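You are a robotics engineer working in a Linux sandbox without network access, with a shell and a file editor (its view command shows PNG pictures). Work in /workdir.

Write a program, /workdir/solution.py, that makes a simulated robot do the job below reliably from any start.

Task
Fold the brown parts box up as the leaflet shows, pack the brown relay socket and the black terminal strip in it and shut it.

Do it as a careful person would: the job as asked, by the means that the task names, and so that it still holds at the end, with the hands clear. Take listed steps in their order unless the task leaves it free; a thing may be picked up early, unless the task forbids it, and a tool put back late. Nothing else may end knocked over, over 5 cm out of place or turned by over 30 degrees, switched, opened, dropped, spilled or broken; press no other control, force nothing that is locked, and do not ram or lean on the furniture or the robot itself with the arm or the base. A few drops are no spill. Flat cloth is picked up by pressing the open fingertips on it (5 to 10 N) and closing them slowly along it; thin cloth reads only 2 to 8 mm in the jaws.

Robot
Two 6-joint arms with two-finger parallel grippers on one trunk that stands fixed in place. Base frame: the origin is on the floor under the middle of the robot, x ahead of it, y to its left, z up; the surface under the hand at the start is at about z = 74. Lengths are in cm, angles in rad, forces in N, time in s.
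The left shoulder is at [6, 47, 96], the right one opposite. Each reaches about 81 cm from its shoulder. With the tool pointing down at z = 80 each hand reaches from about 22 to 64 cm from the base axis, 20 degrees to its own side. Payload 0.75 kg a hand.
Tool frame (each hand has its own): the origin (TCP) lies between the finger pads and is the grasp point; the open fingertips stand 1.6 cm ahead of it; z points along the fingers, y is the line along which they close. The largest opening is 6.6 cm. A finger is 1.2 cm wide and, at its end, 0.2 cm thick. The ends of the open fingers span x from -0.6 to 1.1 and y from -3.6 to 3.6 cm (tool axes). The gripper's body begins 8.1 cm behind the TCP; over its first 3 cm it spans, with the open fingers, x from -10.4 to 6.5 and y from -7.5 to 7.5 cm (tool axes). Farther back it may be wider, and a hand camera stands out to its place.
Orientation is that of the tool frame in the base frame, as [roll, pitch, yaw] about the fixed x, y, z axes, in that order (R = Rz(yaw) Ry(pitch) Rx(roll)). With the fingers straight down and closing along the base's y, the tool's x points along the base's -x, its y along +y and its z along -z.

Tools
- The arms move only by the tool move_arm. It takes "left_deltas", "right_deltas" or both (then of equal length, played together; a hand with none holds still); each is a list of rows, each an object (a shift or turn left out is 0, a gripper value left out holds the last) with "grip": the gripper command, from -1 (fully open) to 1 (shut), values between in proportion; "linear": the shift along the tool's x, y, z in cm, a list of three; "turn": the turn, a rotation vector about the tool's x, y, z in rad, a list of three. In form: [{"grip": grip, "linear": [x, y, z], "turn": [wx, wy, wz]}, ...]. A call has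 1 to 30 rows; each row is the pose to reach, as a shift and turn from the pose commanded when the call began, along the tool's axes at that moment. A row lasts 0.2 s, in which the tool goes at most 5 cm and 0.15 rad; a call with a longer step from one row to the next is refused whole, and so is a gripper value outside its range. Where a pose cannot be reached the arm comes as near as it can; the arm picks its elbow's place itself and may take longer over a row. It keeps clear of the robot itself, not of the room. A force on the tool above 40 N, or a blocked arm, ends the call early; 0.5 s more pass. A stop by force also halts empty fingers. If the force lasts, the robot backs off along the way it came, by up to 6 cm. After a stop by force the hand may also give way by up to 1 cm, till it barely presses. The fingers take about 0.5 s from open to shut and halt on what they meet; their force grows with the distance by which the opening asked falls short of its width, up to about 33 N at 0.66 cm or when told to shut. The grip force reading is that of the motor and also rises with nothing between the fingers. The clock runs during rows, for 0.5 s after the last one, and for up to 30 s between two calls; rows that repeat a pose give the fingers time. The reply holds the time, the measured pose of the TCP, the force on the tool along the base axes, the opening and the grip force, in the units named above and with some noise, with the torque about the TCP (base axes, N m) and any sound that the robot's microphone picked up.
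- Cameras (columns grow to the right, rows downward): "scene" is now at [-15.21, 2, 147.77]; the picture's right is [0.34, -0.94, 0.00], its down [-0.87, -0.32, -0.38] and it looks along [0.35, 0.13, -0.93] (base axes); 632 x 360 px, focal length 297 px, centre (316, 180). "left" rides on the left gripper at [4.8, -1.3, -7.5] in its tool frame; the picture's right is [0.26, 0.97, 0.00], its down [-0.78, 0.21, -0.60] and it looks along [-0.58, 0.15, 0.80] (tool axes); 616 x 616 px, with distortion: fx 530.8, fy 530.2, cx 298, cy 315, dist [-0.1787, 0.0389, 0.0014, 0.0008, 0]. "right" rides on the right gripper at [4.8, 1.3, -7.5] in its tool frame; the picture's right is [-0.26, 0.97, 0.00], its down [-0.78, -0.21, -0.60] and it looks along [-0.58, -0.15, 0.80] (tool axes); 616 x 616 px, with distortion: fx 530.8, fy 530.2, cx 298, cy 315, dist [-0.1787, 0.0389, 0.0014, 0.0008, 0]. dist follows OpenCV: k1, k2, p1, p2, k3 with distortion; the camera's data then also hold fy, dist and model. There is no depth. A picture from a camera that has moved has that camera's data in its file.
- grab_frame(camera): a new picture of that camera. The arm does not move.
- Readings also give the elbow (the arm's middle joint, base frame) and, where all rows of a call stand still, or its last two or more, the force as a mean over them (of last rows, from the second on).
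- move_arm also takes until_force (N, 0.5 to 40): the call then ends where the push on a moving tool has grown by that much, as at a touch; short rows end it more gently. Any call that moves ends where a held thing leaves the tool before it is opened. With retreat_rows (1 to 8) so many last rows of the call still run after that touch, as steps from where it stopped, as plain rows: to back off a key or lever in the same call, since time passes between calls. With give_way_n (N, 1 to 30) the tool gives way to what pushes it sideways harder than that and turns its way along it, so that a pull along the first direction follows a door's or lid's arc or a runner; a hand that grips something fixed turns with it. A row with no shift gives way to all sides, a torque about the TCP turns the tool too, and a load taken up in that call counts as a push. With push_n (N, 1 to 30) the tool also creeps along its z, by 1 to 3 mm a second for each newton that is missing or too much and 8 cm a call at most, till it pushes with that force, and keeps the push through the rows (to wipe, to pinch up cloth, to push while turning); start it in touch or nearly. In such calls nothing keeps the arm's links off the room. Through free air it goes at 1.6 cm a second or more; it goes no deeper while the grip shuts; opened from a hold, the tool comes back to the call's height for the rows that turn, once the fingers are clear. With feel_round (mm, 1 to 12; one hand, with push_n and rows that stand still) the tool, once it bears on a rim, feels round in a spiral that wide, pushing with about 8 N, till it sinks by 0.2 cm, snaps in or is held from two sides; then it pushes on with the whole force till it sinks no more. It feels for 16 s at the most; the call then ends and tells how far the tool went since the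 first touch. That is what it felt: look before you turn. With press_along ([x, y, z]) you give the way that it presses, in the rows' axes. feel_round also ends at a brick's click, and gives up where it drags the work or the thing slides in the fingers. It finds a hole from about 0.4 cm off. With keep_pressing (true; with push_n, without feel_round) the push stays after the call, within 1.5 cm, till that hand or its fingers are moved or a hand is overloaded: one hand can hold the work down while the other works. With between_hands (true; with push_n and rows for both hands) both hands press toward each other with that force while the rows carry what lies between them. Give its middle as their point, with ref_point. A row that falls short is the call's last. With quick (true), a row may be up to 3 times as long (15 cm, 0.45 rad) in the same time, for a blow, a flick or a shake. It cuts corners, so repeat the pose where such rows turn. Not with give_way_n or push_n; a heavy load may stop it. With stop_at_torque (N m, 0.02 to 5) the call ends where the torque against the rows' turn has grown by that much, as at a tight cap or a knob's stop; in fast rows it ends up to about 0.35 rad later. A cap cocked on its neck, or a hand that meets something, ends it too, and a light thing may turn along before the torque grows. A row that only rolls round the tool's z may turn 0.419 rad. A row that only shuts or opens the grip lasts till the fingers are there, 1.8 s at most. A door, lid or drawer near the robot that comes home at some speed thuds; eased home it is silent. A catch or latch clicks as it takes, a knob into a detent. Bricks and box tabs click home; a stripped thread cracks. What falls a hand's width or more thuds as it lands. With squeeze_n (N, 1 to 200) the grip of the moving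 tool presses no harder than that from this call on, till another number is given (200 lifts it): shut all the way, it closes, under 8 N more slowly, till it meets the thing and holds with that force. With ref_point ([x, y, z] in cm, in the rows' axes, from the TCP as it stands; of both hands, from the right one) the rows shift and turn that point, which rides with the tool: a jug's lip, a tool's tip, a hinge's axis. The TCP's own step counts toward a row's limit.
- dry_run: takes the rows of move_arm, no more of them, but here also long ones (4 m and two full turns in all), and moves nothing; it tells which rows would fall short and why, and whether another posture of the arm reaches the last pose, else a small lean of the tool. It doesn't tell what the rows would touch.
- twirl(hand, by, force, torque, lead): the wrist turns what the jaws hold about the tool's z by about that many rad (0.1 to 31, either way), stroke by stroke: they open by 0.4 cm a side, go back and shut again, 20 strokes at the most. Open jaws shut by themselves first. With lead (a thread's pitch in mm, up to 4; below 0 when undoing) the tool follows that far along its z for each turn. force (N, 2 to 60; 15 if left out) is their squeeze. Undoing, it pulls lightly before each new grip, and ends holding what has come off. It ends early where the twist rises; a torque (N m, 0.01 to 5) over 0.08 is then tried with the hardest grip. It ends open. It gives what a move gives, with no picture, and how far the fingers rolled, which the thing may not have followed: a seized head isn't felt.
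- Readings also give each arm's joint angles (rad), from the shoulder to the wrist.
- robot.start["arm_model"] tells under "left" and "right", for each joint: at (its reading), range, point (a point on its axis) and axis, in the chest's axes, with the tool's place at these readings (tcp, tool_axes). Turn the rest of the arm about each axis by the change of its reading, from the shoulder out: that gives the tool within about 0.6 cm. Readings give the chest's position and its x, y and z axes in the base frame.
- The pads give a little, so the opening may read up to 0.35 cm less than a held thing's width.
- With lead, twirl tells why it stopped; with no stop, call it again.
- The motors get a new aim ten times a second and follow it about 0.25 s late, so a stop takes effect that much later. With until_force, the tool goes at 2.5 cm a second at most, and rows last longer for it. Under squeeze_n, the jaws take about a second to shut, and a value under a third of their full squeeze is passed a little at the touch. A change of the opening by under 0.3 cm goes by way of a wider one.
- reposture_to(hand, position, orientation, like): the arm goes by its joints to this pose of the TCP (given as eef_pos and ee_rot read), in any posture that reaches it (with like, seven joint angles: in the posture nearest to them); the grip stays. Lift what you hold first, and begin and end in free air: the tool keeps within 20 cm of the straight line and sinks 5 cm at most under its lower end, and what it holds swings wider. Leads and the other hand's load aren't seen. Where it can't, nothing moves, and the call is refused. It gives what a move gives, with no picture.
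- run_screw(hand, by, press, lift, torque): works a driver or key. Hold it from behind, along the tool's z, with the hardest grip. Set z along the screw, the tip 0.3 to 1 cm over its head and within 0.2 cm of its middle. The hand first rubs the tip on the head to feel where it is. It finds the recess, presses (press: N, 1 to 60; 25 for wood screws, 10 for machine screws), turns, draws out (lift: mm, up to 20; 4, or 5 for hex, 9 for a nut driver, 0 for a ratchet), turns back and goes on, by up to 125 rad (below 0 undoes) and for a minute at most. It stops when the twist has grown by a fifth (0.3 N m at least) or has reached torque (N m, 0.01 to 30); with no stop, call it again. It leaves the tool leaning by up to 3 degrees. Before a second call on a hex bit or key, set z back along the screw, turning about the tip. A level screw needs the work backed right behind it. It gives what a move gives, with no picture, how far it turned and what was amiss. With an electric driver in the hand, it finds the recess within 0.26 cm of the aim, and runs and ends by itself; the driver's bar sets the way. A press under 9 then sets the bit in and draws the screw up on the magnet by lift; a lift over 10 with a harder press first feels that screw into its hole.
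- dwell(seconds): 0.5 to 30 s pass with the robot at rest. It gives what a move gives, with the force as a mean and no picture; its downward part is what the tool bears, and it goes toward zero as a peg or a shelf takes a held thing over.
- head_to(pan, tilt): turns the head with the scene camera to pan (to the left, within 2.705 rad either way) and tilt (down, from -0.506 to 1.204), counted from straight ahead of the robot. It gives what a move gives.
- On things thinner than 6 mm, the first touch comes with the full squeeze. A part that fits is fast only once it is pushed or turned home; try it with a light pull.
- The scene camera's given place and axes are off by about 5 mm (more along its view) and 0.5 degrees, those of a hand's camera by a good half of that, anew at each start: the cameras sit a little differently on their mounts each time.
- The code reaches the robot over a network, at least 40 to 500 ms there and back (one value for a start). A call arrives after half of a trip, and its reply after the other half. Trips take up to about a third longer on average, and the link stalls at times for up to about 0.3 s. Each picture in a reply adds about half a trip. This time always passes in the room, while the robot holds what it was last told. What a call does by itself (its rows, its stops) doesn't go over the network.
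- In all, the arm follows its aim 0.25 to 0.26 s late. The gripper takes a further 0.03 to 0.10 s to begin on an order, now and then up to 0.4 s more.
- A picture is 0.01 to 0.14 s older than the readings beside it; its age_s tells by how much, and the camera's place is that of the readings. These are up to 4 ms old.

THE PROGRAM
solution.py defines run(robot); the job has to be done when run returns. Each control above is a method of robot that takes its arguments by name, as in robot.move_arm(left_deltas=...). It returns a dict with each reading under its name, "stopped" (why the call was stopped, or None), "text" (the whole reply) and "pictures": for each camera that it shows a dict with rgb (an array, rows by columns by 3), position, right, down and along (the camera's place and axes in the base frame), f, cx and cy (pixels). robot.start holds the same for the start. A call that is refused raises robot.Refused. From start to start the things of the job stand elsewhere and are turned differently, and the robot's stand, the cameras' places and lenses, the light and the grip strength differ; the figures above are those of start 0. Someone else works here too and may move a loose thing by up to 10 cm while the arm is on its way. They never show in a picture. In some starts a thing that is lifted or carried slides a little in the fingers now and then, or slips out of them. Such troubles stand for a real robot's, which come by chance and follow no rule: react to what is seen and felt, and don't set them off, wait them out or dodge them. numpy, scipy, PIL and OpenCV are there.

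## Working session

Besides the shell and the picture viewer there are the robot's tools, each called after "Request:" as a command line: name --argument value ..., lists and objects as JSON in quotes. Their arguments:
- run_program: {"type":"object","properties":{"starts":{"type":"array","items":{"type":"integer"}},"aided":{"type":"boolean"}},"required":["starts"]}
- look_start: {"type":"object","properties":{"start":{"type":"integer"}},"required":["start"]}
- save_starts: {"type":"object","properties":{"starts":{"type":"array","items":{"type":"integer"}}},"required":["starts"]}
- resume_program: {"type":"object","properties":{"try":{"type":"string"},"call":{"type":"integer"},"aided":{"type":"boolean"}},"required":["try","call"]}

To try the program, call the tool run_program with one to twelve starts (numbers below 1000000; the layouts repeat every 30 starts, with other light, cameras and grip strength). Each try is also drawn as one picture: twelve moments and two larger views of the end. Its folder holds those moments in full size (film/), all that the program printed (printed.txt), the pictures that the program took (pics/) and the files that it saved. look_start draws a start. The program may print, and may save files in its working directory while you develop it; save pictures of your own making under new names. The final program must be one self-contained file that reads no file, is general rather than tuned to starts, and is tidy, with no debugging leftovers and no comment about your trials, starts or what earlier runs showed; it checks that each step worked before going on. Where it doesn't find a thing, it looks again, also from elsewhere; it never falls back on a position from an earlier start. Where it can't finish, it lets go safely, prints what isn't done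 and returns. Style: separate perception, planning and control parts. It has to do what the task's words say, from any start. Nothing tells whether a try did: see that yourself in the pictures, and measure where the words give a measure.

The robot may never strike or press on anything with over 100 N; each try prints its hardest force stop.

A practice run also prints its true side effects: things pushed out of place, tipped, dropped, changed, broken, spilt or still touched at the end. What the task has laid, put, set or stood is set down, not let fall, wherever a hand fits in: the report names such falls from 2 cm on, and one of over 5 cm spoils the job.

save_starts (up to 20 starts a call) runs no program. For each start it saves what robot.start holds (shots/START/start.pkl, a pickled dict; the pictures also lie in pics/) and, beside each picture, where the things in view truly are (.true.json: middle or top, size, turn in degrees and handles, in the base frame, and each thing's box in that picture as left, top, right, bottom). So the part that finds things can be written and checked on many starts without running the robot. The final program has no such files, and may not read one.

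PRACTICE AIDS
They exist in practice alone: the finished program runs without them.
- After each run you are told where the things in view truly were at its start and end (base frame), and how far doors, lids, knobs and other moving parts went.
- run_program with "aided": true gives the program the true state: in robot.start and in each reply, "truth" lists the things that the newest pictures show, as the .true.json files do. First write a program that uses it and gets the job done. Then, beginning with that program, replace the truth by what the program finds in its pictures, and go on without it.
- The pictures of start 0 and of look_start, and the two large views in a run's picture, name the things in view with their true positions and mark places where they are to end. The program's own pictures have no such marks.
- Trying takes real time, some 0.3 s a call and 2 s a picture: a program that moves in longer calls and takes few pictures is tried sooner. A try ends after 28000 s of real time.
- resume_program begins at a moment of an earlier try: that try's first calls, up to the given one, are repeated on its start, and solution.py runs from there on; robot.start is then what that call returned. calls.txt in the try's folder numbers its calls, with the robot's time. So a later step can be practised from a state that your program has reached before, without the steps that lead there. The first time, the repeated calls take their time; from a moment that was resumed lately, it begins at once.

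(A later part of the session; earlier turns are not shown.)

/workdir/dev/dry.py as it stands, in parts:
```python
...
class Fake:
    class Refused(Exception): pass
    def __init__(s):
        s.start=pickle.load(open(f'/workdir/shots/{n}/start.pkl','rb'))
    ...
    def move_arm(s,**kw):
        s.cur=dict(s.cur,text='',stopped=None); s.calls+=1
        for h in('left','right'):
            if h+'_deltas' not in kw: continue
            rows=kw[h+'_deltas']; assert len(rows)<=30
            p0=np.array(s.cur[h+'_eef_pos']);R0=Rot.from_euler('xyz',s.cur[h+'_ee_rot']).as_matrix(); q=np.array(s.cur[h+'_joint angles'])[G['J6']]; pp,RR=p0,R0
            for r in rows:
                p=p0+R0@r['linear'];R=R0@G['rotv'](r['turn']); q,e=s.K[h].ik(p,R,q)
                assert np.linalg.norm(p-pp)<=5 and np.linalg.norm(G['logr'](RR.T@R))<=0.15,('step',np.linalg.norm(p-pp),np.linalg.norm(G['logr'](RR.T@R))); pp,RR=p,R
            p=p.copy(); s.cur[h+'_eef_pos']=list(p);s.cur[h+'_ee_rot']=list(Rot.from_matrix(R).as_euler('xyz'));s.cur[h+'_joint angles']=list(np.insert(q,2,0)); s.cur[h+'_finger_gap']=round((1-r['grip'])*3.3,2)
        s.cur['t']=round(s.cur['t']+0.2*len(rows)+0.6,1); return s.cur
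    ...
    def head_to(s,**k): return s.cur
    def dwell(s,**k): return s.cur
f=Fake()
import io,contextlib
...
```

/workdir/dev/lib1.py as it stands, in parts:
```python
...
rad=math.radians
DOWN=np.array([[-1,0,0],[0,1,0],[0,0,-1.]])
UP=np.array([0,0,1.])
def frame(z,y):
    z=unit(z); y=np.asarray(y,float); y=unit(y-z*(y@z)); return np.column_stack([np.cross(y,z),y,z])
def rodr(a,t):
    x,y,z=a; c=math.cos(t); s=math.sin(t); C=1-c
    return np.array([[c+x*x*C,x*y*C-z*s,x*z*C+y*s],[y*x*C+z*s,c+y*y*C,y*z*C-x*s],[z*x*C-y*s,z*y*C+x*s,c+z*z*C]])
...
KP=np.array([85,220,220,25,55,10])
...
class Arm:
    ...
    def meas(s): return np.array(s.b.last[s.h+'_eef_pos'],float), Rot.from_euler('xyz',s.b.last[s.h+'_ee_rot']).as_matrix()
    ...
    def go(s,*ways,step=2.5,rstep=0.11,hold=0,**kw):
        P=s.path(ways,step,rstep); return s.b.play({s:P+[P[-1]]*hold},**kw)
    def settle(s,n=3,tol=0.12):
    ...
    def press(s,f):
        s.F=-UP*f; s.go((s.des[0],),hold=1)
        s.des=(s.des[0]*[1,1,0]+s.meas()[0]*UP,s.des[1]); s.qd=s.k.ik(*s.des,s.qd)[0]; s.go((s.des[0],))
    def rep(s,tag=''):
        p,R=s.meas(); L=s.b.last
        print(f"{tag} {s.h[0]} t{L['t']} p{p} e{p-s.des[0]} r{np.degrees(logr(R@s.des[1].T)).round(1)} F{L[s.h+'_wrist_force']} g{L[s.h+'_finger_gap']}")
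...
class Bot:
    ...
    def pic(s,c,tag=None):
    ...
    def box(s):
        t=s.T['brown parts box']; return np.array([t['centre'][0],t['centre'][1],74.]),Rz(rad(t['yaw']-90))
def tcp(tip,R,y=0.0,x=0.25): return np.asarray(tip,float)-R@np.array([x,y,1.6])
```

Request:
run_program --starts '[24]' --aided true

```text
start 24: the program crashed; ended at 31 s after 24 calls; force stops 1, the hardest at 41 N; side effects: lot box is still touched; lot box right side is still touched; picture: runs/010_start24/film.png
truly, at the start (base frame, cm): brown parts box middle [39.2, -4.7, 74.1], turned -178.0 degrees; brown relay socket middle [46.5, 21.1, 75.9], turned 173.0 degrees; brown parts box inside top [39.2, -4.9, 74.3], turned -178.0 degrees; black terminal strip middle [49.0, 31.2, 75.9], turned -112.0 degrees; brown parts box inner wall middle [38.6, 11.8, 74.1], turned to -0.0 degrees (shut 90.0, open 0.0); brown parts box wall top middle [38.7, 8.8, 74.1], turned to -0.0 degrees (shut 90.0, open 0.0); order board middle [47.7, 26.5, 74.5], turned 168.0 degrees; brown parts box front wall middle [38.9, 5.7, 74.1], turned to -0.0 degrees (shut 90.0, open 0.0); brown parts box right side middle [27.3, -5.1, 74.1], turned to -0.0 degrees (shut 90.0, open 0.0); brown parts box back wall middle [39.6, -15.1, 74.1], turned to -0.0 degrees (shut 90.0, open 0.0); brown parts box right front ear middle [27.0, 5.1, 74.1], turned to -0.0 degrees (shut 90.0, open 0.0); brown parts box right back ear middle [27.7, -15.4, 74.1], turned to 0.0 degrees (shut 90.0, open 0.0); brown parts box left front ear middle [50.8, 6.0, 74.1], turned to -0.0 degrees (shut 90.0, open 0.0); brown parts box left side middle [51.2, -4.3, 74.1], turned to -0.0 degrees (shut 90.0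, open 0.0); brown parts box left back ear middle [51.5, -14.5, 74.1], turned to 0.0 degrees (shut 90.0, open 0.0); brown parts box lid middle [40.0, -25.0, 74.1], turned to 0.0 degrees (shut 90.0, open 0.0)
truly, at the end (base frame, cm): brown parts box middle [39.2, -4.3, 74.1], turned -178.0 degrees; brown relay socket middle [46.5, 21.1, 75.9], turned 173.0 degrees; black terminal strip middle [49.0, 31.2, 75.9], turned -112.0 degrees; brown parts box right side middle [27.4, -4.8, 75.1], turned to 19.7 degrees (shut 90.0, open 0.0); brown parts box right front ear middle [27.1, 5.5, 75.1], turned to -0.0 degrees (shut 90.0, open 0.0); brown parts box right back ear middle [27.8, -15.0, 75.1], turned to 0.1 degrees (shut 90.0, open 0.0); brown parts box front wall middle [38.8, 6.1, 74.2], turned to 0.4 degrees (shut 90.0, open 0.0); brown parts box back wall middle [39.6, -14.8, 74.2], turned to 0.1 degrees (shut 90.0, open 0.0); brown parts box wall top middle [38.7, 9.2, 74.2], turned to -0.0 degrees (shut 90.0, open 0.0); brown parts box inner wall middle [38.6, 12.2, 74.2], turned to -0.0 degrees (shut 90.0, open 0.0); brown parts box right lid wing middle [29.1, -25.4, 74.2], turned to 0.0 degrees (shut 90.0, open 0.0); brown parts box left side middle [51.1, -3.9, 74.2], turned to -0.0 degrees (shut 90.0, open 0.0); brown parts box lid middle [39.9, -24.7, 74.2], turned to -0.1 degrees (shut 90.0, open 0.0); brown parts box left front ear middle [50.7, 6.3, 74.2], turned to -0.0 degrees (shut 90.0, open 0.0); brown parts box left back ear middle [51.4, -14.2, 74.2], turned to 0.1 degrees (shut 90.0, open 0.0); brown parts box left lid wing middle [50.7, -24.6, 74.2], turned to -0.0 degrees (shut 90.0, open 0.0)
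truly, parts that move: brown parts box inner wall turns from 90 (shut) to 0 (open) degrees: -0 at the start, -0 to -0 on the way, -0 at the end; brown parts box wall top turns from 90 (shut) to 0 (open) degrees: -0 at the start, -0 to -0 on the way, -0 at the end; brown parts box front wall turns from 90 (shut) to 0 (open) degrees: -0 at the start, -0 to 0.4 on the way, 0.4 at the end; brown parts box right side turns from 90 (shut) to 0 (open) degrees: -0 at the start, -0 to 47.5 on the way, 19.7 at the end; brown parts box back wall turns from 90 (shut) to 0 (open) degrees: -0 at the start, -0 to 0.1 on the way, 0.1 at the end; brown parts box right front ear turns from 90 (shut) to 0 (open) degrees: -0 at the start, -0 to -0 on the way, -0 at the end; brown parts box right back ear turns from 90 (shut) to 0 (open) degrees: 0 at the start, 0 to 0.1 on the way, 0.1 at the end; brown parts box left front ear turns from 90 (shut) to 0 (open) degrees: -0 at the start, -0 to -0 on the way, -0 at the end
down r t13.2 p[27.38 -5.56 75.9 ] e[ 0.04 -0.2   0.  ] r[-0.2 -0.   0. ] F[-0.6, -1.6, 21.5] g6.56
sq r t19.2 p[27.31 -5.57 75.91] e[-0.03 -0.21  0.01] r[-0.2 -0.1  0.4] F[-0.7, 0.6, 24.5] g5.75
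11.7 [-0.04, -0.2, -0.1]
#1 sq:  [38.8, -4.7, 74.1] -178.0 0
3 r t20.9 p[27.36 -5.53 76.02] e[-0.06 -0.17 -0.03] r[-0.8 -0.3  0.3] F[-5.0, -8.5, 23.4] g5.75
11.1 [-0.02, -0.8, -0.02]
#2 3: sR=3 [38.8, -4.7, 74.1] -178.0 0
6 r t23.2 p[27.42 -5.55 76.19] e[-0.09 -0.19 -0.01] r[-0.7  0.1  0.3] F[-5.6, -8.7, 23.8] g5.75
12.7 [0.0, -0.79, -0.23]
#3 6: sR=6 [38.8, -4.6, 74.1] -178.0 0
20 r t25.4 p[27.89 -5.57 76.82] e[-0.12 -0.23  0.01] r[-1.  -0.4  0.7] F[-7.9, -9.9, 25.3] g5.68
12.8 [-0.06, -0.74, -0.41]
#4 20: sR=20 [38.8, -4.6, 74.1] -177.0 0
35 r t27.2 p[28.49 -5.48 77.31] e[-0.21 -0.16  0.  ] r[-0.7 -1.5  2. ] F[-9.4, -10.6, 27.5] g5.45
#5 35: sR=34 [38.9, -4.5, 74.1] -177.0 0
50 r t29.5 p[29.27 -5.25 77.62] e[-0.22  0.04  0.01] r[-0.9 -1.9  2.2] F[-10.6, -11.3, 29.1] g5.17
#6 50: sR=48 [39.0, -4.4, 74.1] -178.0 0
  >> stops so far: 1, the hardest at 41 N | stopped in row 1 (right hand): the force on the tool passed its limit at 41 N (the readings are from after the stop); the commanded pose is now the measured one
#7 open: sR=20 [39.2, -4.3, 74.1] -178.0 0
Traceback (most recent call last):
  File "solution.py", line 146, in run
    R.F=UP*0; R.go((R.des[0]-5*R.des[1][:,2],)); b.pic('right','rel')
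              ~~~~^^^^^^^^^^^^^^^^^^^^^^^^^^^^^
  File "solution.py", line 72, in go
    P=s.path(ways,step,rstep); return s.b.play({s:P+[P[-1]]*hold},**kw)
                                      ~~~~~~~~^^^^^^^^^^^^^^^^^^^^^^^^^
  File "solution.py", line 101, in play
    a={A.h+'_deltas':A.rows((P+[P[-1]]*(n-len(P)))[k:k+30]) for A,P in paths.items()}
                     ~~~~~~^^^^^^^^^^^^^^^^^^^^^^^^^^^^^^^^
  File "solution.py", line 64, in rows
    if e>0.05 or q[2]<0.15: raise RuntimeError(f'{s.h} unreachable {p} z={R[:,2]} q={q} e={e:.2f}')
                            ^^^^^^^^^^^^^^^^^^^^^^^^^^^^^^^^^^^^^^^^^^^^^^^^^^^^^^^^^^^^^^^^^^^^^^^
RuntimeError: right unreachable [32.71 -4.78 81.39] z=[-0.72 -0.06 -0.69] q=[0.81 1.22 0.52 0.56 1.99 2.4 ] e=0.41
```

```bash
cd /workdir; python3 dev/show.py - 1-8
```

```text
(no output)
```

View /workdir/tmp/s.png

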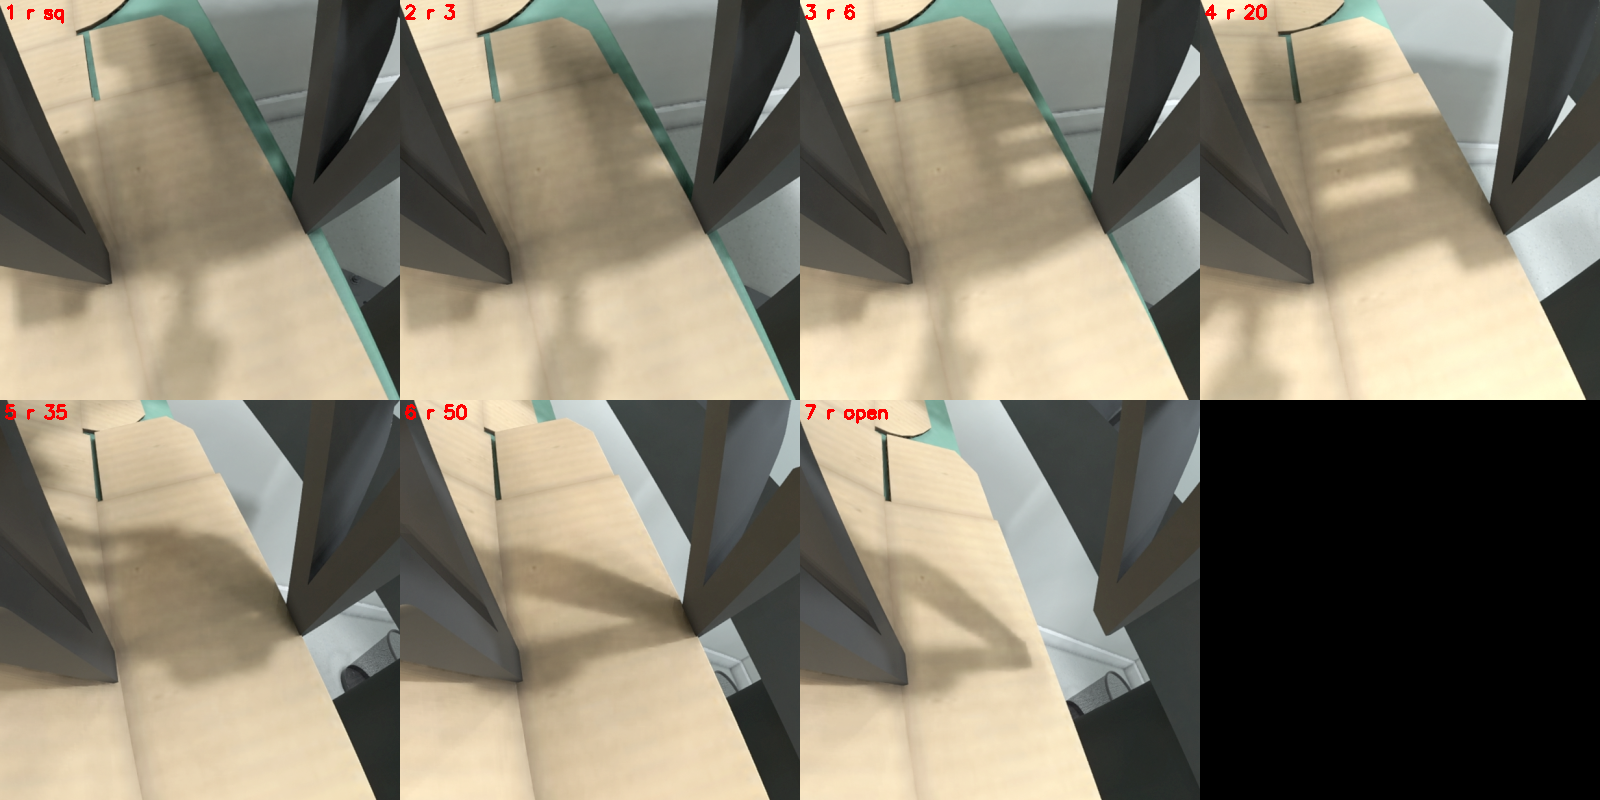

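```bash
cd /workdir
cat > dev/e3.py <<'E'
def run(robot):
    b=Bot(robot); L,R=b.L,b.R
    robot.head_to(pan=0,tilt=0.9)
    L.go(([30,35,100],DOWN))
    c,B=b.box(); U,W=B[:,0],B[:,1]
    X=lambda u,w,z: c+B@np.array([u,w,z])
    RR=rodr(U,-rad(2.6))@frame(-UP,-W)
    tip=lambda u,w,z,g=6.6: tcp(X(u,w,z),RR,y=-g/2)
    u0=0
    R.go((tip(u0,15.1,5),RR,6.6),squeeze_n=200); R.go((tip(u0,15.1,0.8),)); R.settle()
    R.go((tip(u0,15.1,0.2),),step=0.4); R.press(16)
    R.go((R.des[0],None,5.0),hold=0,squeeze_n=14); R.rep('sq')
    p0,R0=R.meas(); piv=p0+R0@[0.25,b.last['right_finger_gap']/2,1.6]; p0,R0=R.des
    def rot(a):
        T=rodr(U,rad(a)); return piv+T@(p0-piv),T@R0
    R.F=-UP*12
    R.go(*[rot(a) for a in np.linspace(0,42,12)[1:]]); R.rep('up'); b.pic('right','picked')
    R.F=UP*0; R.go((R.des[0]+0.5*UP,),(R.des[0]+1.5*UP,None,6.6),squeeze_n=200,hold=1); b.pic('right','rel')
    c,B=b.box(); U,W=B[:,0],B[:,1]; u0=-5.5
    R.go((tip(u0,15.6,7),RR))
    RL=rodr(W,rad(35))@frame(-UP,-W); print(RL[:,2],RL[:,0])
    L.go((tcp(X(5.5,-2,10),RL),RL,6.6)); L.go((tcp(X(5.5,-2,0.9),RL),)); L.settle()
    L.go((tcp(X(5.5,-2,0.5),RL),)); L.press(14); L.rep('hold')
    R.go((tip(u0,15.6,0.4),),step=1); R.settle(); b.pic('right','ready')
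    def arc(a):
        t=rad(a); r=5.65
        if a<=90: return tip(u0,9.15+r*math.cos(t)+0.15*math.sin(t),max(0.3,r*math.sin(t)-1.3))
        return tip(u0,9.15+4.35*math.cos(t)+0.15*math.sin(t),4.35*math.sin(t)+0.15-0.15*math.cos(t))
    a0=15
    for a1,hold in((60,0),(90,0),(90,10),(120,0),(120,10),(150,0)):
        R.go(*[(arc(a),) for a in np.arange(a0,a1+1,5)]); R.rep(a1)
        if hold: robot.dwell(seconds=hold)
        b.pic('right',f'{a1} hold {hold}')
        a0=max(15,a1-70)
        R.go(*[(arc(a)+W*0.3,) for a in np.arange(a1,a0-1,-10)]); b.pic('right','rel')
    robot.dwell(seconds=20); b.pic('right','20s'); b.pic('scene','20s'); b.pic('left','20s')
E
cat dev/lib1.py dev/e3.py > solution.py; sed -i "s/s.cur\[h+'_eef_pos'\]=list(p)/s.cur[h+'_eef_pos']=list(p)/" dev/dry.py; python3 - <<'E'
s=open('/workdir/dev/lib1.py').read()
s=s.replace("s.des=(s.des[0]*[1,1,0]+s.meas()[0]*UP,s.des[1])","s.des=(s.des[0]*[1,1,0]+(s.des[0] if hasattr(s.b.r,'calls_fake') else s.meas()[0])*UP,s.des[1])")
s=s.replace("/100/KP\n","/100/KP*(not hasattr(s.b.r,'calls_fake'))\n")
open('/workdir/dev/lib1.py','w').write(s)
s=open('/workdir/dev/dry.py').read()
s=s.replace("    class Refused(Exception): pass","    class Refused(Exception): pass\n    calls_fake=1")
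open('/workdir/dev/dry.py','w').write(s)
E
cat dev/lib1.py dev/e3.py > solution.py; python3 dev/dry.py 24
```

```text
dry ok t 69.0 calls 37
```

Request:
run_program --starts '[24]' --aided true

```text
start 24: the program ran to its end; ended at 113 s after 56 calls; force stops 0; side effects: lot box is still touched; picture: runs/011_start24/film.png
truly, at the start (base frame, cm): brown parts box middle [39.2, -4.7, 74.1], turned -178.0 degrees; brown relay socket middle [46.5, 21.1, 75.9], turned 173.0 degrees; brown parts box inside top [39.2, -4.9, 74.3], turned -178.0 degrees; black terminal strip middle [49.0, 31.2, 75.9], turned -112.0 degrees; brown parts box inner wall middle [38.6, 11.8, 74.1], turned to -0.0 degrees (shut 90.0, open 0.0); brown parts box wall top middle [38.7, 8.8, 74.1], turned to -0.0 degrees (shut 90.0, open 0.0); order board middle [47.7, 26.5, 74.5], turned 168.0 degrees; brown parts box front wall middle [38.9, 5.7, 74.1], turned to -0.0 degrees (shut 90.0, open 0.0); brown parts box right side middle [27.3, -5.1, 74.1], turned to -0.0 degrees (shut 90.0, open 0.0); brown parts box back wall middle [39.6, -15.1, 74.1], turned to -0.0 degrees (shut 90.0, open 0.0); brown parts box right front ear middle [27.0, 5.1, 74.1], turned to -0.0 degrees (shut 90.0, open 0.0); brown parts box right back ear middle [27.7, -15.4, 74.1], turned to 0.0 degrees (shut 90.0, open 0.0); brown parts box left front ear middle [50.8, 6.0, 74.1], turned to -0.0 degrees (shut 90.0, open 0.0); brown parts box left side middle [51.2, -4.3, 74.1], turned to -0.0 degrees (shut 90.0, open 0.0); brown parts box left back ear middle [51.5, -14.5, 74.1], turned to 0.0 degrees (shut 90.0, open 0.0); brown parts box lid middle [40.0, -25.0, 74.1], turned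 to 0.0 degrees (shut 90.0, open 0.0)
truly, at the end (base frame, cm): brown parts box middle [39.8, -5.0, 74.1], turned -178.0 degrees; brown relay socket middle [46.5, 21.1, 75.9], turned 173.0 degrees; brown parts box inside top [39.8, -5.2, 74.3], turned -178.0 degrees; black terminal strip middle [49.0, 31.2, 75.9], turned -112.0 degrees; brown parts box front wall middle [39.5, 5.4, 74.2], turned to 0.1 degrees (shut 90.0, open 0.0); brown parts box wall top middle [39.4, 8.5, 74.2], turned to -0.0 degrees (shut 90.0, open 0.0); brown parts box right side middle [27.9, -5.4, 74.2], turned to 0.1 degrees (shut 90.0, open 0.0); brown parts box right back ear middle [28.2, -15.6, 74.2], turned to 0.1 degrees (shut 90.0, open 0.0); brown parts box inner wall middle [39.3, 11.5, 74.2], turned to -0.0 degrees (shut 90.0, open 0.0); brown parts box back wall middle [40.1, -15.5, 74.1], turned to 0.0 degrees (shut 90.0, open 0.0); brown parts box left side middle [51.7, -4.7, 74.1], turned to 0.0 degrees (shut 90.0, open 0.0); brown parts box right front ear middle [27.6, 4.9, 74.2], turned to 0.0 degrees (shut 90.0, open 0.0); brown parts box right lid wing middle [29.5, -26.0, 74.1], turned to 0.0 degrees (shut 90.0, open 0.0); brown parts box lid middle [40.3, -25.3, 74.2], turned to -0.0 degrees (shut 90.0, open 0.0); brown parts box left back ear middle [51.9, -15.0, 74.2], turned to 0.0 degrees (shut 90.0, open 0.0); brown parts box left lid wing middle [51.1, -25.4, 74.2], turned to -0.0 degrees (shut 90.0, open 0.0)
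truly, parts that move: brown parts box inner wall turns from 90 (shut) to 0 (open) degrees: -0 at the start, -0 to -0 on the way, -0 at the end; brown parts box wall top turns from 90 (shut) to 0 (open) degrees: -0 at the start, -0 to -0 on the way, -0 at the end; brown parts box front wall turns from 90 (shut) to 0 (open) degrees: -0 at the start, -0 to 0.1 on the way, 0.1 at the end; brown parts box right side turns from 90 (shut) to 0 (open) degrees: -0 at the start, -0 to 0.1 on the way, 0.1 at the end; brown parts box back wall turns from 90 (shut) to 0 (open) degrees: -0 at the start, -0 to 0.2 on the way, 0 at the end; brown parts box right front ear turns from 90 (shut) to 0 (open) degrees: -0 at the start, -0 to -0 on the way, 0 at the end; brown parts box right back ear turns from 90 (shut) to 0 (open) degrees: 0 at the start, 0 to 0.1 on the way, 0.1 at the end; brown parts box left front ear turns from 90 (shut) to 0 (open) degrees: -0 at the start, -0 to -0 on the way, 0 at the end
sq r t14.6 p[27.45 -5.5  75.91] e[ 0.11 -0.14 -0.04] r[ 0.1 -0.3  0.3] F[-0.6, -2.3, 1.6] g5.01
up r t17.4 p[29.18 -5.18 77.43] e[0.14 0.12 0.07] r[ 0.3 -0.2  0.3] F[-3.8, -4.9, 2.3] g5.0
#1 picked:  [39.4, -4.8, 74.2] -178.0 0
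#2 rel:  [39.7, -4.7, 74.1] -179.0 0
[ 0.01 -0.57 -0.82] [-0.01  0.82 -0.57]
hold l t31.1 p[41.39  1.6  76.22] e[-0.2   0.05  0.27] r[-0.1  0.4 -0.1] F[-4.5, 5.1, 9.0] g6.6
#3 ready:  [39.7, -4.9, 74.1] -178.0 0
60 r t35.9 p[ 30.84 -10.34  79.51] e[-0.08  0.21  0.17] r[0.4 0.1 0.1] F[-0.6, 0.1, -3.1] g6.59
#4 60 hold 0:  [39.7, -4.9, 74.1] -178.0 0
#5 rel:  [39.7, -4.9, 74.1] -178.0 0
90 r t41.6 p[ 33.51 -10.29  80.18] e[-0.22  0.21  0.08] r[0.2 0.1 0.2] F[-1.9, -3.4, 2.0] g6.59
#6 90 hold 0:  [39.7, -4.9, 74.1] -178.0 0
#7 rel:  [39.7, -4.9, 74.1] -178.0 0
90 r t47.8 p[ 33.53 -10.3   80.2 ] e[-0.2  0.2  0.1] r[0.3 0.2 0.2] F[-3.5, -2.8, 0.7] g6.59
#8 90 hold 10:  [39.7, -5.0, 74.1] -178.0 0
#9 rel:  [39.7, -5.0, 74.1] -178.0 0
120 r t65.7 p[ 35.79 -10.34  79.75] e[-0.13  0.12  0.01] r[ 0.2  0.2 -0.2] F[-3.5, -3.6, 1.2] g6.59
#10 120 hold 0:  [39.7, -5.0, 74.1] -178.0 0
#11 rel:  [39.7, -5.0, 74.1] -178.0 0
120 r t71.8 p[ 35.9 -10.4  79.8] e[-0.02  0.06  0.06] r[0.2 0.1 0.2] F[-3.0, -3.9, 1.6] g6.59
#12 120 hold 10:  [39.7, -5.0, 74.1] -178.0 0
#13 rel:  [39.7, -5.0, 74.1] -178.0 0
150 r t89.7 p[ 37.55 -10.16  78.27] e[-0.02  0.27  0.07] r[0.5 0.  0.3] F[-2.1, -2.4, 0.4] g6.59
#14 150 hold 0:  [39.7, -5.0, 74.1] -178.0 0
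#15 rel:  [39.8, -5.0, 74.1] -178.0 0
#16 20s:  [39.8, -5.0, 74.1] -178.0 0
#17 20s:  [39.8, -5.0, 74.1] -178.0 0
#18 20s:  [39.8, -5.0, 74.1] -178.0 0
```

```bash
cd /workdir; python3 dev/show.py - 3 6 10 11 14 16-18
```

```text
(no output)
```

View /workdir/tmp/s.png

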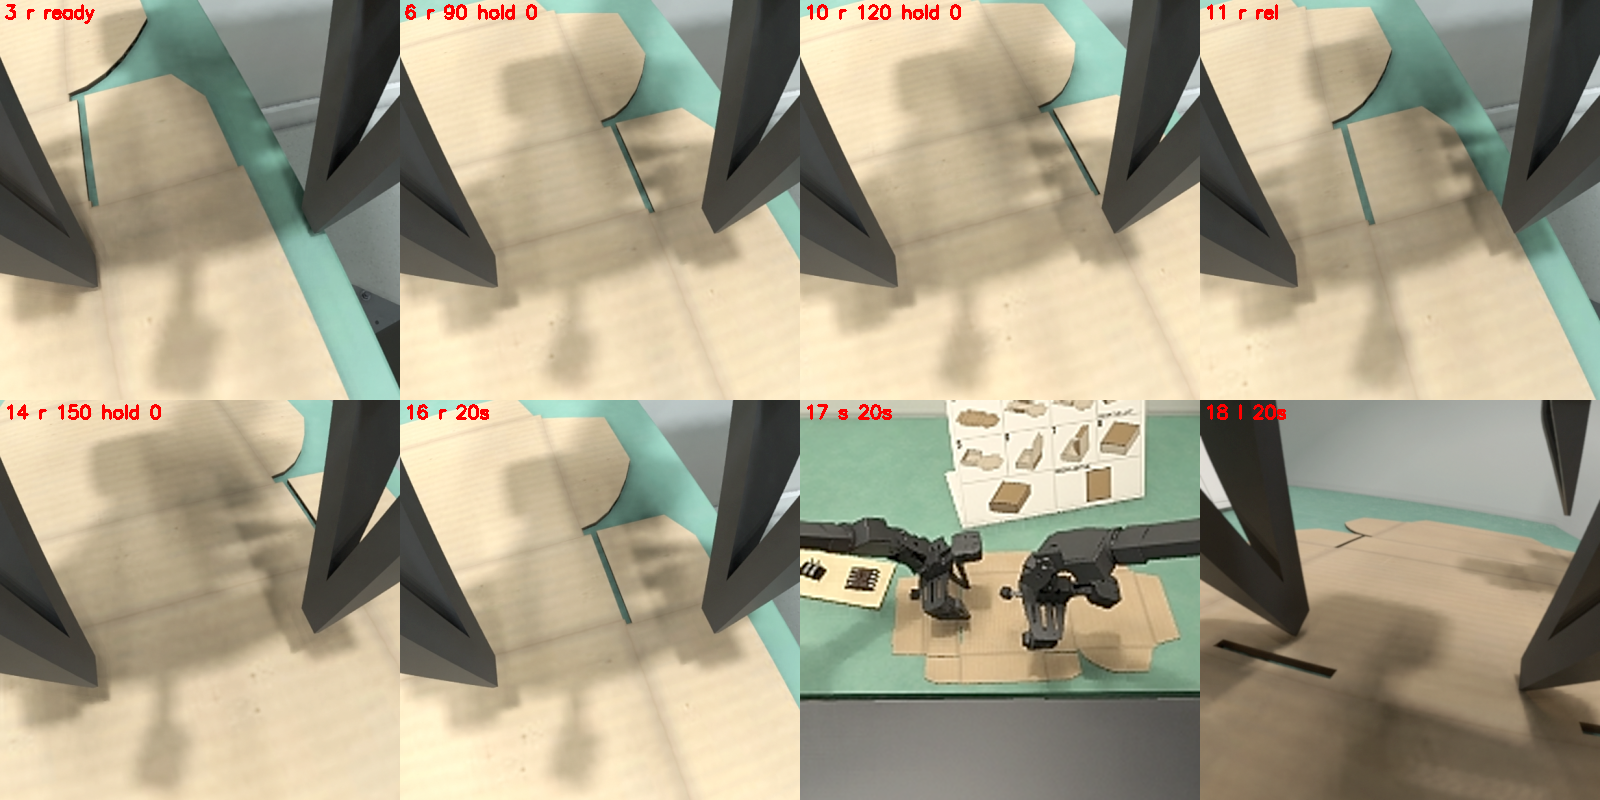

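```bash
cd /workdir; sed -i "s/hasattr(s.b.r,'calls_fake')/FAKE/g; s/^UP=np.array/FAKE=False\nUP=np.array/" dev/lib1.py; sed -i "s/^f=Fake()/f=Fake(); G['FAKE']=True/" dev/dry.py
python3 - <<'E'
s=open('/workdir/dev/e3.py').read()
s=s.replace("b.pic('right','picked')","b.pic('right','picked')\n    assert FAKE or b.T['brown parts box right side']['now']>10")
open('/workdir/dev/e3.py','w').write(s)
E
cat dev/lib1.py dev/e3.py > solution.py; python3 dev/dry.py 24
```

```text
dry ok t 69.0 calls 37
```

Request:
run_program --starts '[24]' --aided true

```text
start 24: the program ran to its end; ended at 118 s after 55 calls; force stops 0; side effects: lot box is still touched; picture: runs/012_start24/film.png
truly, at the start (base frame, cm): brown parts box middle [39.2, -4.7, 74.1], turned -178.0 degrees; brown relay socket middle [46.5, 21.1, 75.9], turned 173.0 degrees; brown parts box inside top [39.2, -4.9, 74.3], turned -178.0 degrees; black terminal strip middle [49.0, 31.2, 75.9], turned -112.0 degrees; brown parts box inner wall middle [38.6, 11.8, 74.1], turned to -0.0 degrees (shut 90.0, open 0.0); brown parts box wall top middle [38.7, 8.8, 74.1], turned to -0.0 degrees (shut 90.0, open 0.0); order board middle [47.7, 26.5, 74.5], turned 168.0 degrees; brown parts box front wall middle [38.9, 5.7, 74.1], turned to -0.0 degrees (shut 90.0, open 0.0); brown parts box right side middle [27.3, -5.1, 74.1], turned to -0.0 degrees (shut 90.0, open 0.0); brown parts box back wall middle [39.6, -15.1, 74.1], turned to -0.0 degrees (shut 90.0, open 0.0); brown parts box right front ear middle [27.0, 5.1, 74.1], turned to -0.0 degrees (shut 90.0, open 0.0); brown parts box right back ear middle [27.7, -15.4, 74.1], turned to 0.0 degrees (shut 90.0, open 0.0);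 brown parts box left front ear middle [50.8, 6.0, 74.1], turned to -0.0 degrees (shut 90.0, open 0.0); brown parts box left side middle [51.2, -4.3, 74.1], turned to -0.0 degrees (shut 90.0, open 0.0); brown parts box left back ear middle [51.5, -14.5, 74.1], turned to 0.0 degrees (shut 90.0, open 0.0); brown parts box lid middle [40.0, -25.0, 74.1], turned to 0.0 degrees (shut 90.0, open 0.0)
truly, at the end (base frame, cm): brown parts box middle [39.4, -4.4, 74.1], turned -178.0 degrees; brown relay socket middle [46.5, 21.1, 75.9], turned 173.0 degrees; brown parts box inside top [39.4, -4.6, 74.3], turned -178.0 degrees; black terminal strip middle [49.0, 31.2, 75.9], turned -112.0 degrees; brown parts box front wall middle [39.1, 6.0, 74.2], turned to 0.1 degrees (shut 90.0, open 0.0); brown parts box right back ear middle [29.8, -15.0, 76.8], turned to -0.8 degrees (shut 90.0, open 0.0); brown parts box right side middle [29.5, -4.7, 76.8], turned to 73.3 degrees (shut 90.0, open 0.0); brown parts box wall top middle [39.0, 9.1, 74.2], turned to -0.0 degrees (shut 90.0, open 0.0); brown parts box inner wall middle [38.9, 12.1, 74.2], turned to -0.0 degrees (shut 90.0, open 0.0); brown parts box back wall middle [39.8, -14.8, 74.1], turned to 0.0 degrees (shut 90.0, open 0.0); brown parts box left side middle [51.3, -4.1, 74.1], turned to 0.0 degrees (shut 90.0, open 0.0); brown parts box right front ear middle [29.1, 5.5, 76.8], turned to -0.8 degrees (shut 90.0, open 0.0); brown parts box right lid wing middle [29.3, -25.4, 74.2], turned to 0.1 degrees (shut 90.0, open 0.0); brown parts box lid middle [40.1, -24.7, 74.2], turned to -0.0 degrees (shut 90.0, open 0.0); brown parts box left back ear middle [51.6, -14.3, 74.2], turned to 0.0 degrees (shut 90.0, open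 0.0); brown parts box left lid wing middle [50.9, -24.7, 74.2], turned to -0.0 degrees (shut 90.0, open 0.0)
truly, parts that move: brown parts box inner wall turns from 90 (shut) to 0 (open) degrees: -0 at the start, -0 to -0 on the way, -0 at the end; brown parts box wall top turns from 90 (shut) to 0 (open) degrees: -0 at the start, -0 to -0 on the way, -0 at the end; brown parts box front wall turns from 90 (shut) to 0 (open) degrees: -0 at the start, -0 to 0.2 on the way, 0.1 at the end; brown parts box right side turns from 90 (shut) to 0 (open) degrees: -0 at the start, -0 to 137.1 on the way, 73.3 at the end; brown parts box back wall turns from 90 (shut) to 0 (open) degrees: -0 at the start, -0 to 0.2 on the way, 0 at the end; brown parts box right front ear turns from 90 (shut) to 0 (open) degrees: -0 at the start, -3.9 to -0 on the way, -0.8 at the end; brown parts box right back ear turns from 90 (shut) to 0 (open) degrees: 0 at the start, -3.9 to 0.2 on the way, -0.8 at the end; brown parts box left front ear turns from 90 (shut) to 0 (open) degrees: -0 at the start, -0 to 0.2 on the way, 0.2 at the end
sq r t18.1 p[27.32 -5.15 75.87] e[-0.02  0.21 -0.03] r[ 0.3 -0.   0.2] F[-2.1, -3.9, 20.6] g5.82
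up r t21.5 p[28.78 -5.16 77.48] e[-0.32  0.14 -0.02] r[-0.5 -0.9  1.7] F[-8.9, -8.9, 19.4] g5.14
#1 picked: sR=40 [39.0, -4.6, 74.1] -178.0 0
#2 rel: sR=16 [39.4, -4.6, 74.1] -179.0 0
[ 0.01 -0.57 -0.82] [-0.01  0.82 -0.57]
hold l t35.2 p[41.25  1.78 76.21] e[-0.04  0.13 -0.01] r[0.2 0.3 0.1] F[-0.8, -0.6, 21.1] g6.59
#3 ready: sR=16 [39.3, -4.5, 74.1] -179.0 0
60 r t40.0 p[ 29.55 -10.3   79.02] e[-1.07  0.15 -0.32] r[-0.7  1.2  1.1] F[-5.0, -2.1, -3.6] g6.57
#4 60 hold 0: sR=39 [39.3, -4.5, 74.1] -179.0 0
#5 rel: sR=18 [39.3, -4.5, 74.1] -179.0 0
90 r t45.7 p[32.42 -9.83 80.23] e[-1.01  0.57  0.13] r[0.3 0.4 1. ] F[-7.5, -4.1, 2.9] g6.57
#6 90 hold 0: sR=76 [39.4, -4.5, 74.1] -178.0 0
#7 rel: sR=36 [39.4, -4.5, 74.1] -178.0 0
90 r t51.9 p[32.48 -9.87 80.17] e[-0.95  0.53  0.07] r[0.3 0.2 0.8] F[-5.3, -2.6, 2.0] g6.57
#8 90 hold 10: sR=79 [39.4, -4.4, 74.1] -178.0 0
#9 rel: sR=45 [39.4, -4.4, 74.1] -178.0 0
120 r t69.9 p[34.91 -9.82 79.95] e[-0.71  0.54  0.21] r[0.2 0.2 0.6] F[-5.7, -4.8, 3.6] g6.57
#10 120 hold 0: sR=106 [39.4, -4.4, 74.1] -178.0 0
#11 rel: sR=53 [39.4, -4.4, 74.1] -178.0 0
120 r t76.1 p[35.3  -9.95 79.89] e[-0.32  0.41  0.15] r[0.3 0.4 0.6] F[-5.7, -5.3, 4.1] g6.57
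#12 120 hold 10: sR=113 [39.4, -4.4, 74.1] -178.0 0
#13 rel: sR=66 [39.4, -4.4, 74.1] -178.0 0
150 r t94.1 p[36.66 -9.74 78.68] e[-0.61  0.59  0.48] r[0.2 0.3 0.8] F[-8.7, -6.1, 7.9] g6.57
#14 150 hold 0: sR=137 eRB=-4 eRF=-4 [39.4, -4.4, 74.1] -178.0 0
#15 rel: sR=73 [39.4, -4.4, 74.1] -178.0 0
#16 20s: sR=73 [39.4, -4.4, 74.1] -178.0 0
#17 20s: sR=73 [39.4, -4.4, 74.1] -178.0 0
#18 20s: sR=73 [39.4, -4.4, 74.1] -178.0 0
```

```bash
cd /workdir; head -12 $(ls -d runs/* | tail -1)/printed.txt; python3 dev/show.py - 3 6 10 11 14 16-18
```

```text
sq r t18.1 p[27.32 -5.15 75.87] e[-0.02  0.21 -0.03] r[ 0.3 -0.   0.2] F[-2.1, -3.9, 20.6] g5.82
up r t21.5 p[28.78 -5.16 77.48] e[-0.32  0.14 -0.02] r[-0.5 -0.9  1.7] F[-8.9, -8.9, 19.4] g5.14
#1 picked: sR=40 [39.0, -4.6, 74.1] -178.0 0
#2 rel: sR=16 [39.4, -4.6, 74.1] -179.0 0
[ 0.01 -0.57 -0.82] [-0.01  0.82 -0.57]
hold l t35.2 p[41.25  1.78 76.21] e[-0.04  0.13 -0.01] r[0.2 0.3 0.1] F[-0.8, -0.6, 21.1] g6.59
#3 ready: sR=16 [39.3, -4.5, 74.1] -179.0 0
60 r t40.0 p[ 29.55 -10.3   79.02] e[-1.07  0.15 -0.32] r[-0.7  1.2  1.1] F[-5.0, -2.1, -3.6] g6.57
#4 60 hold 0: sR=39 [39.3, -4.5, 74.1] -179.0 0
#5 rel: sR=18 [39.3, -4.5, 74.1] -179.0 0
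90 r t45.7 p[32.42 -9.83 80.23] e[-1.01  0.57  0.13] r[0.3 0.4 1. ] F[-7.5, -4.1, 2.9] g6.57
#6 90 hold 0: sR=76 [39.4, -4.5, 74.1] -178.0 0
```

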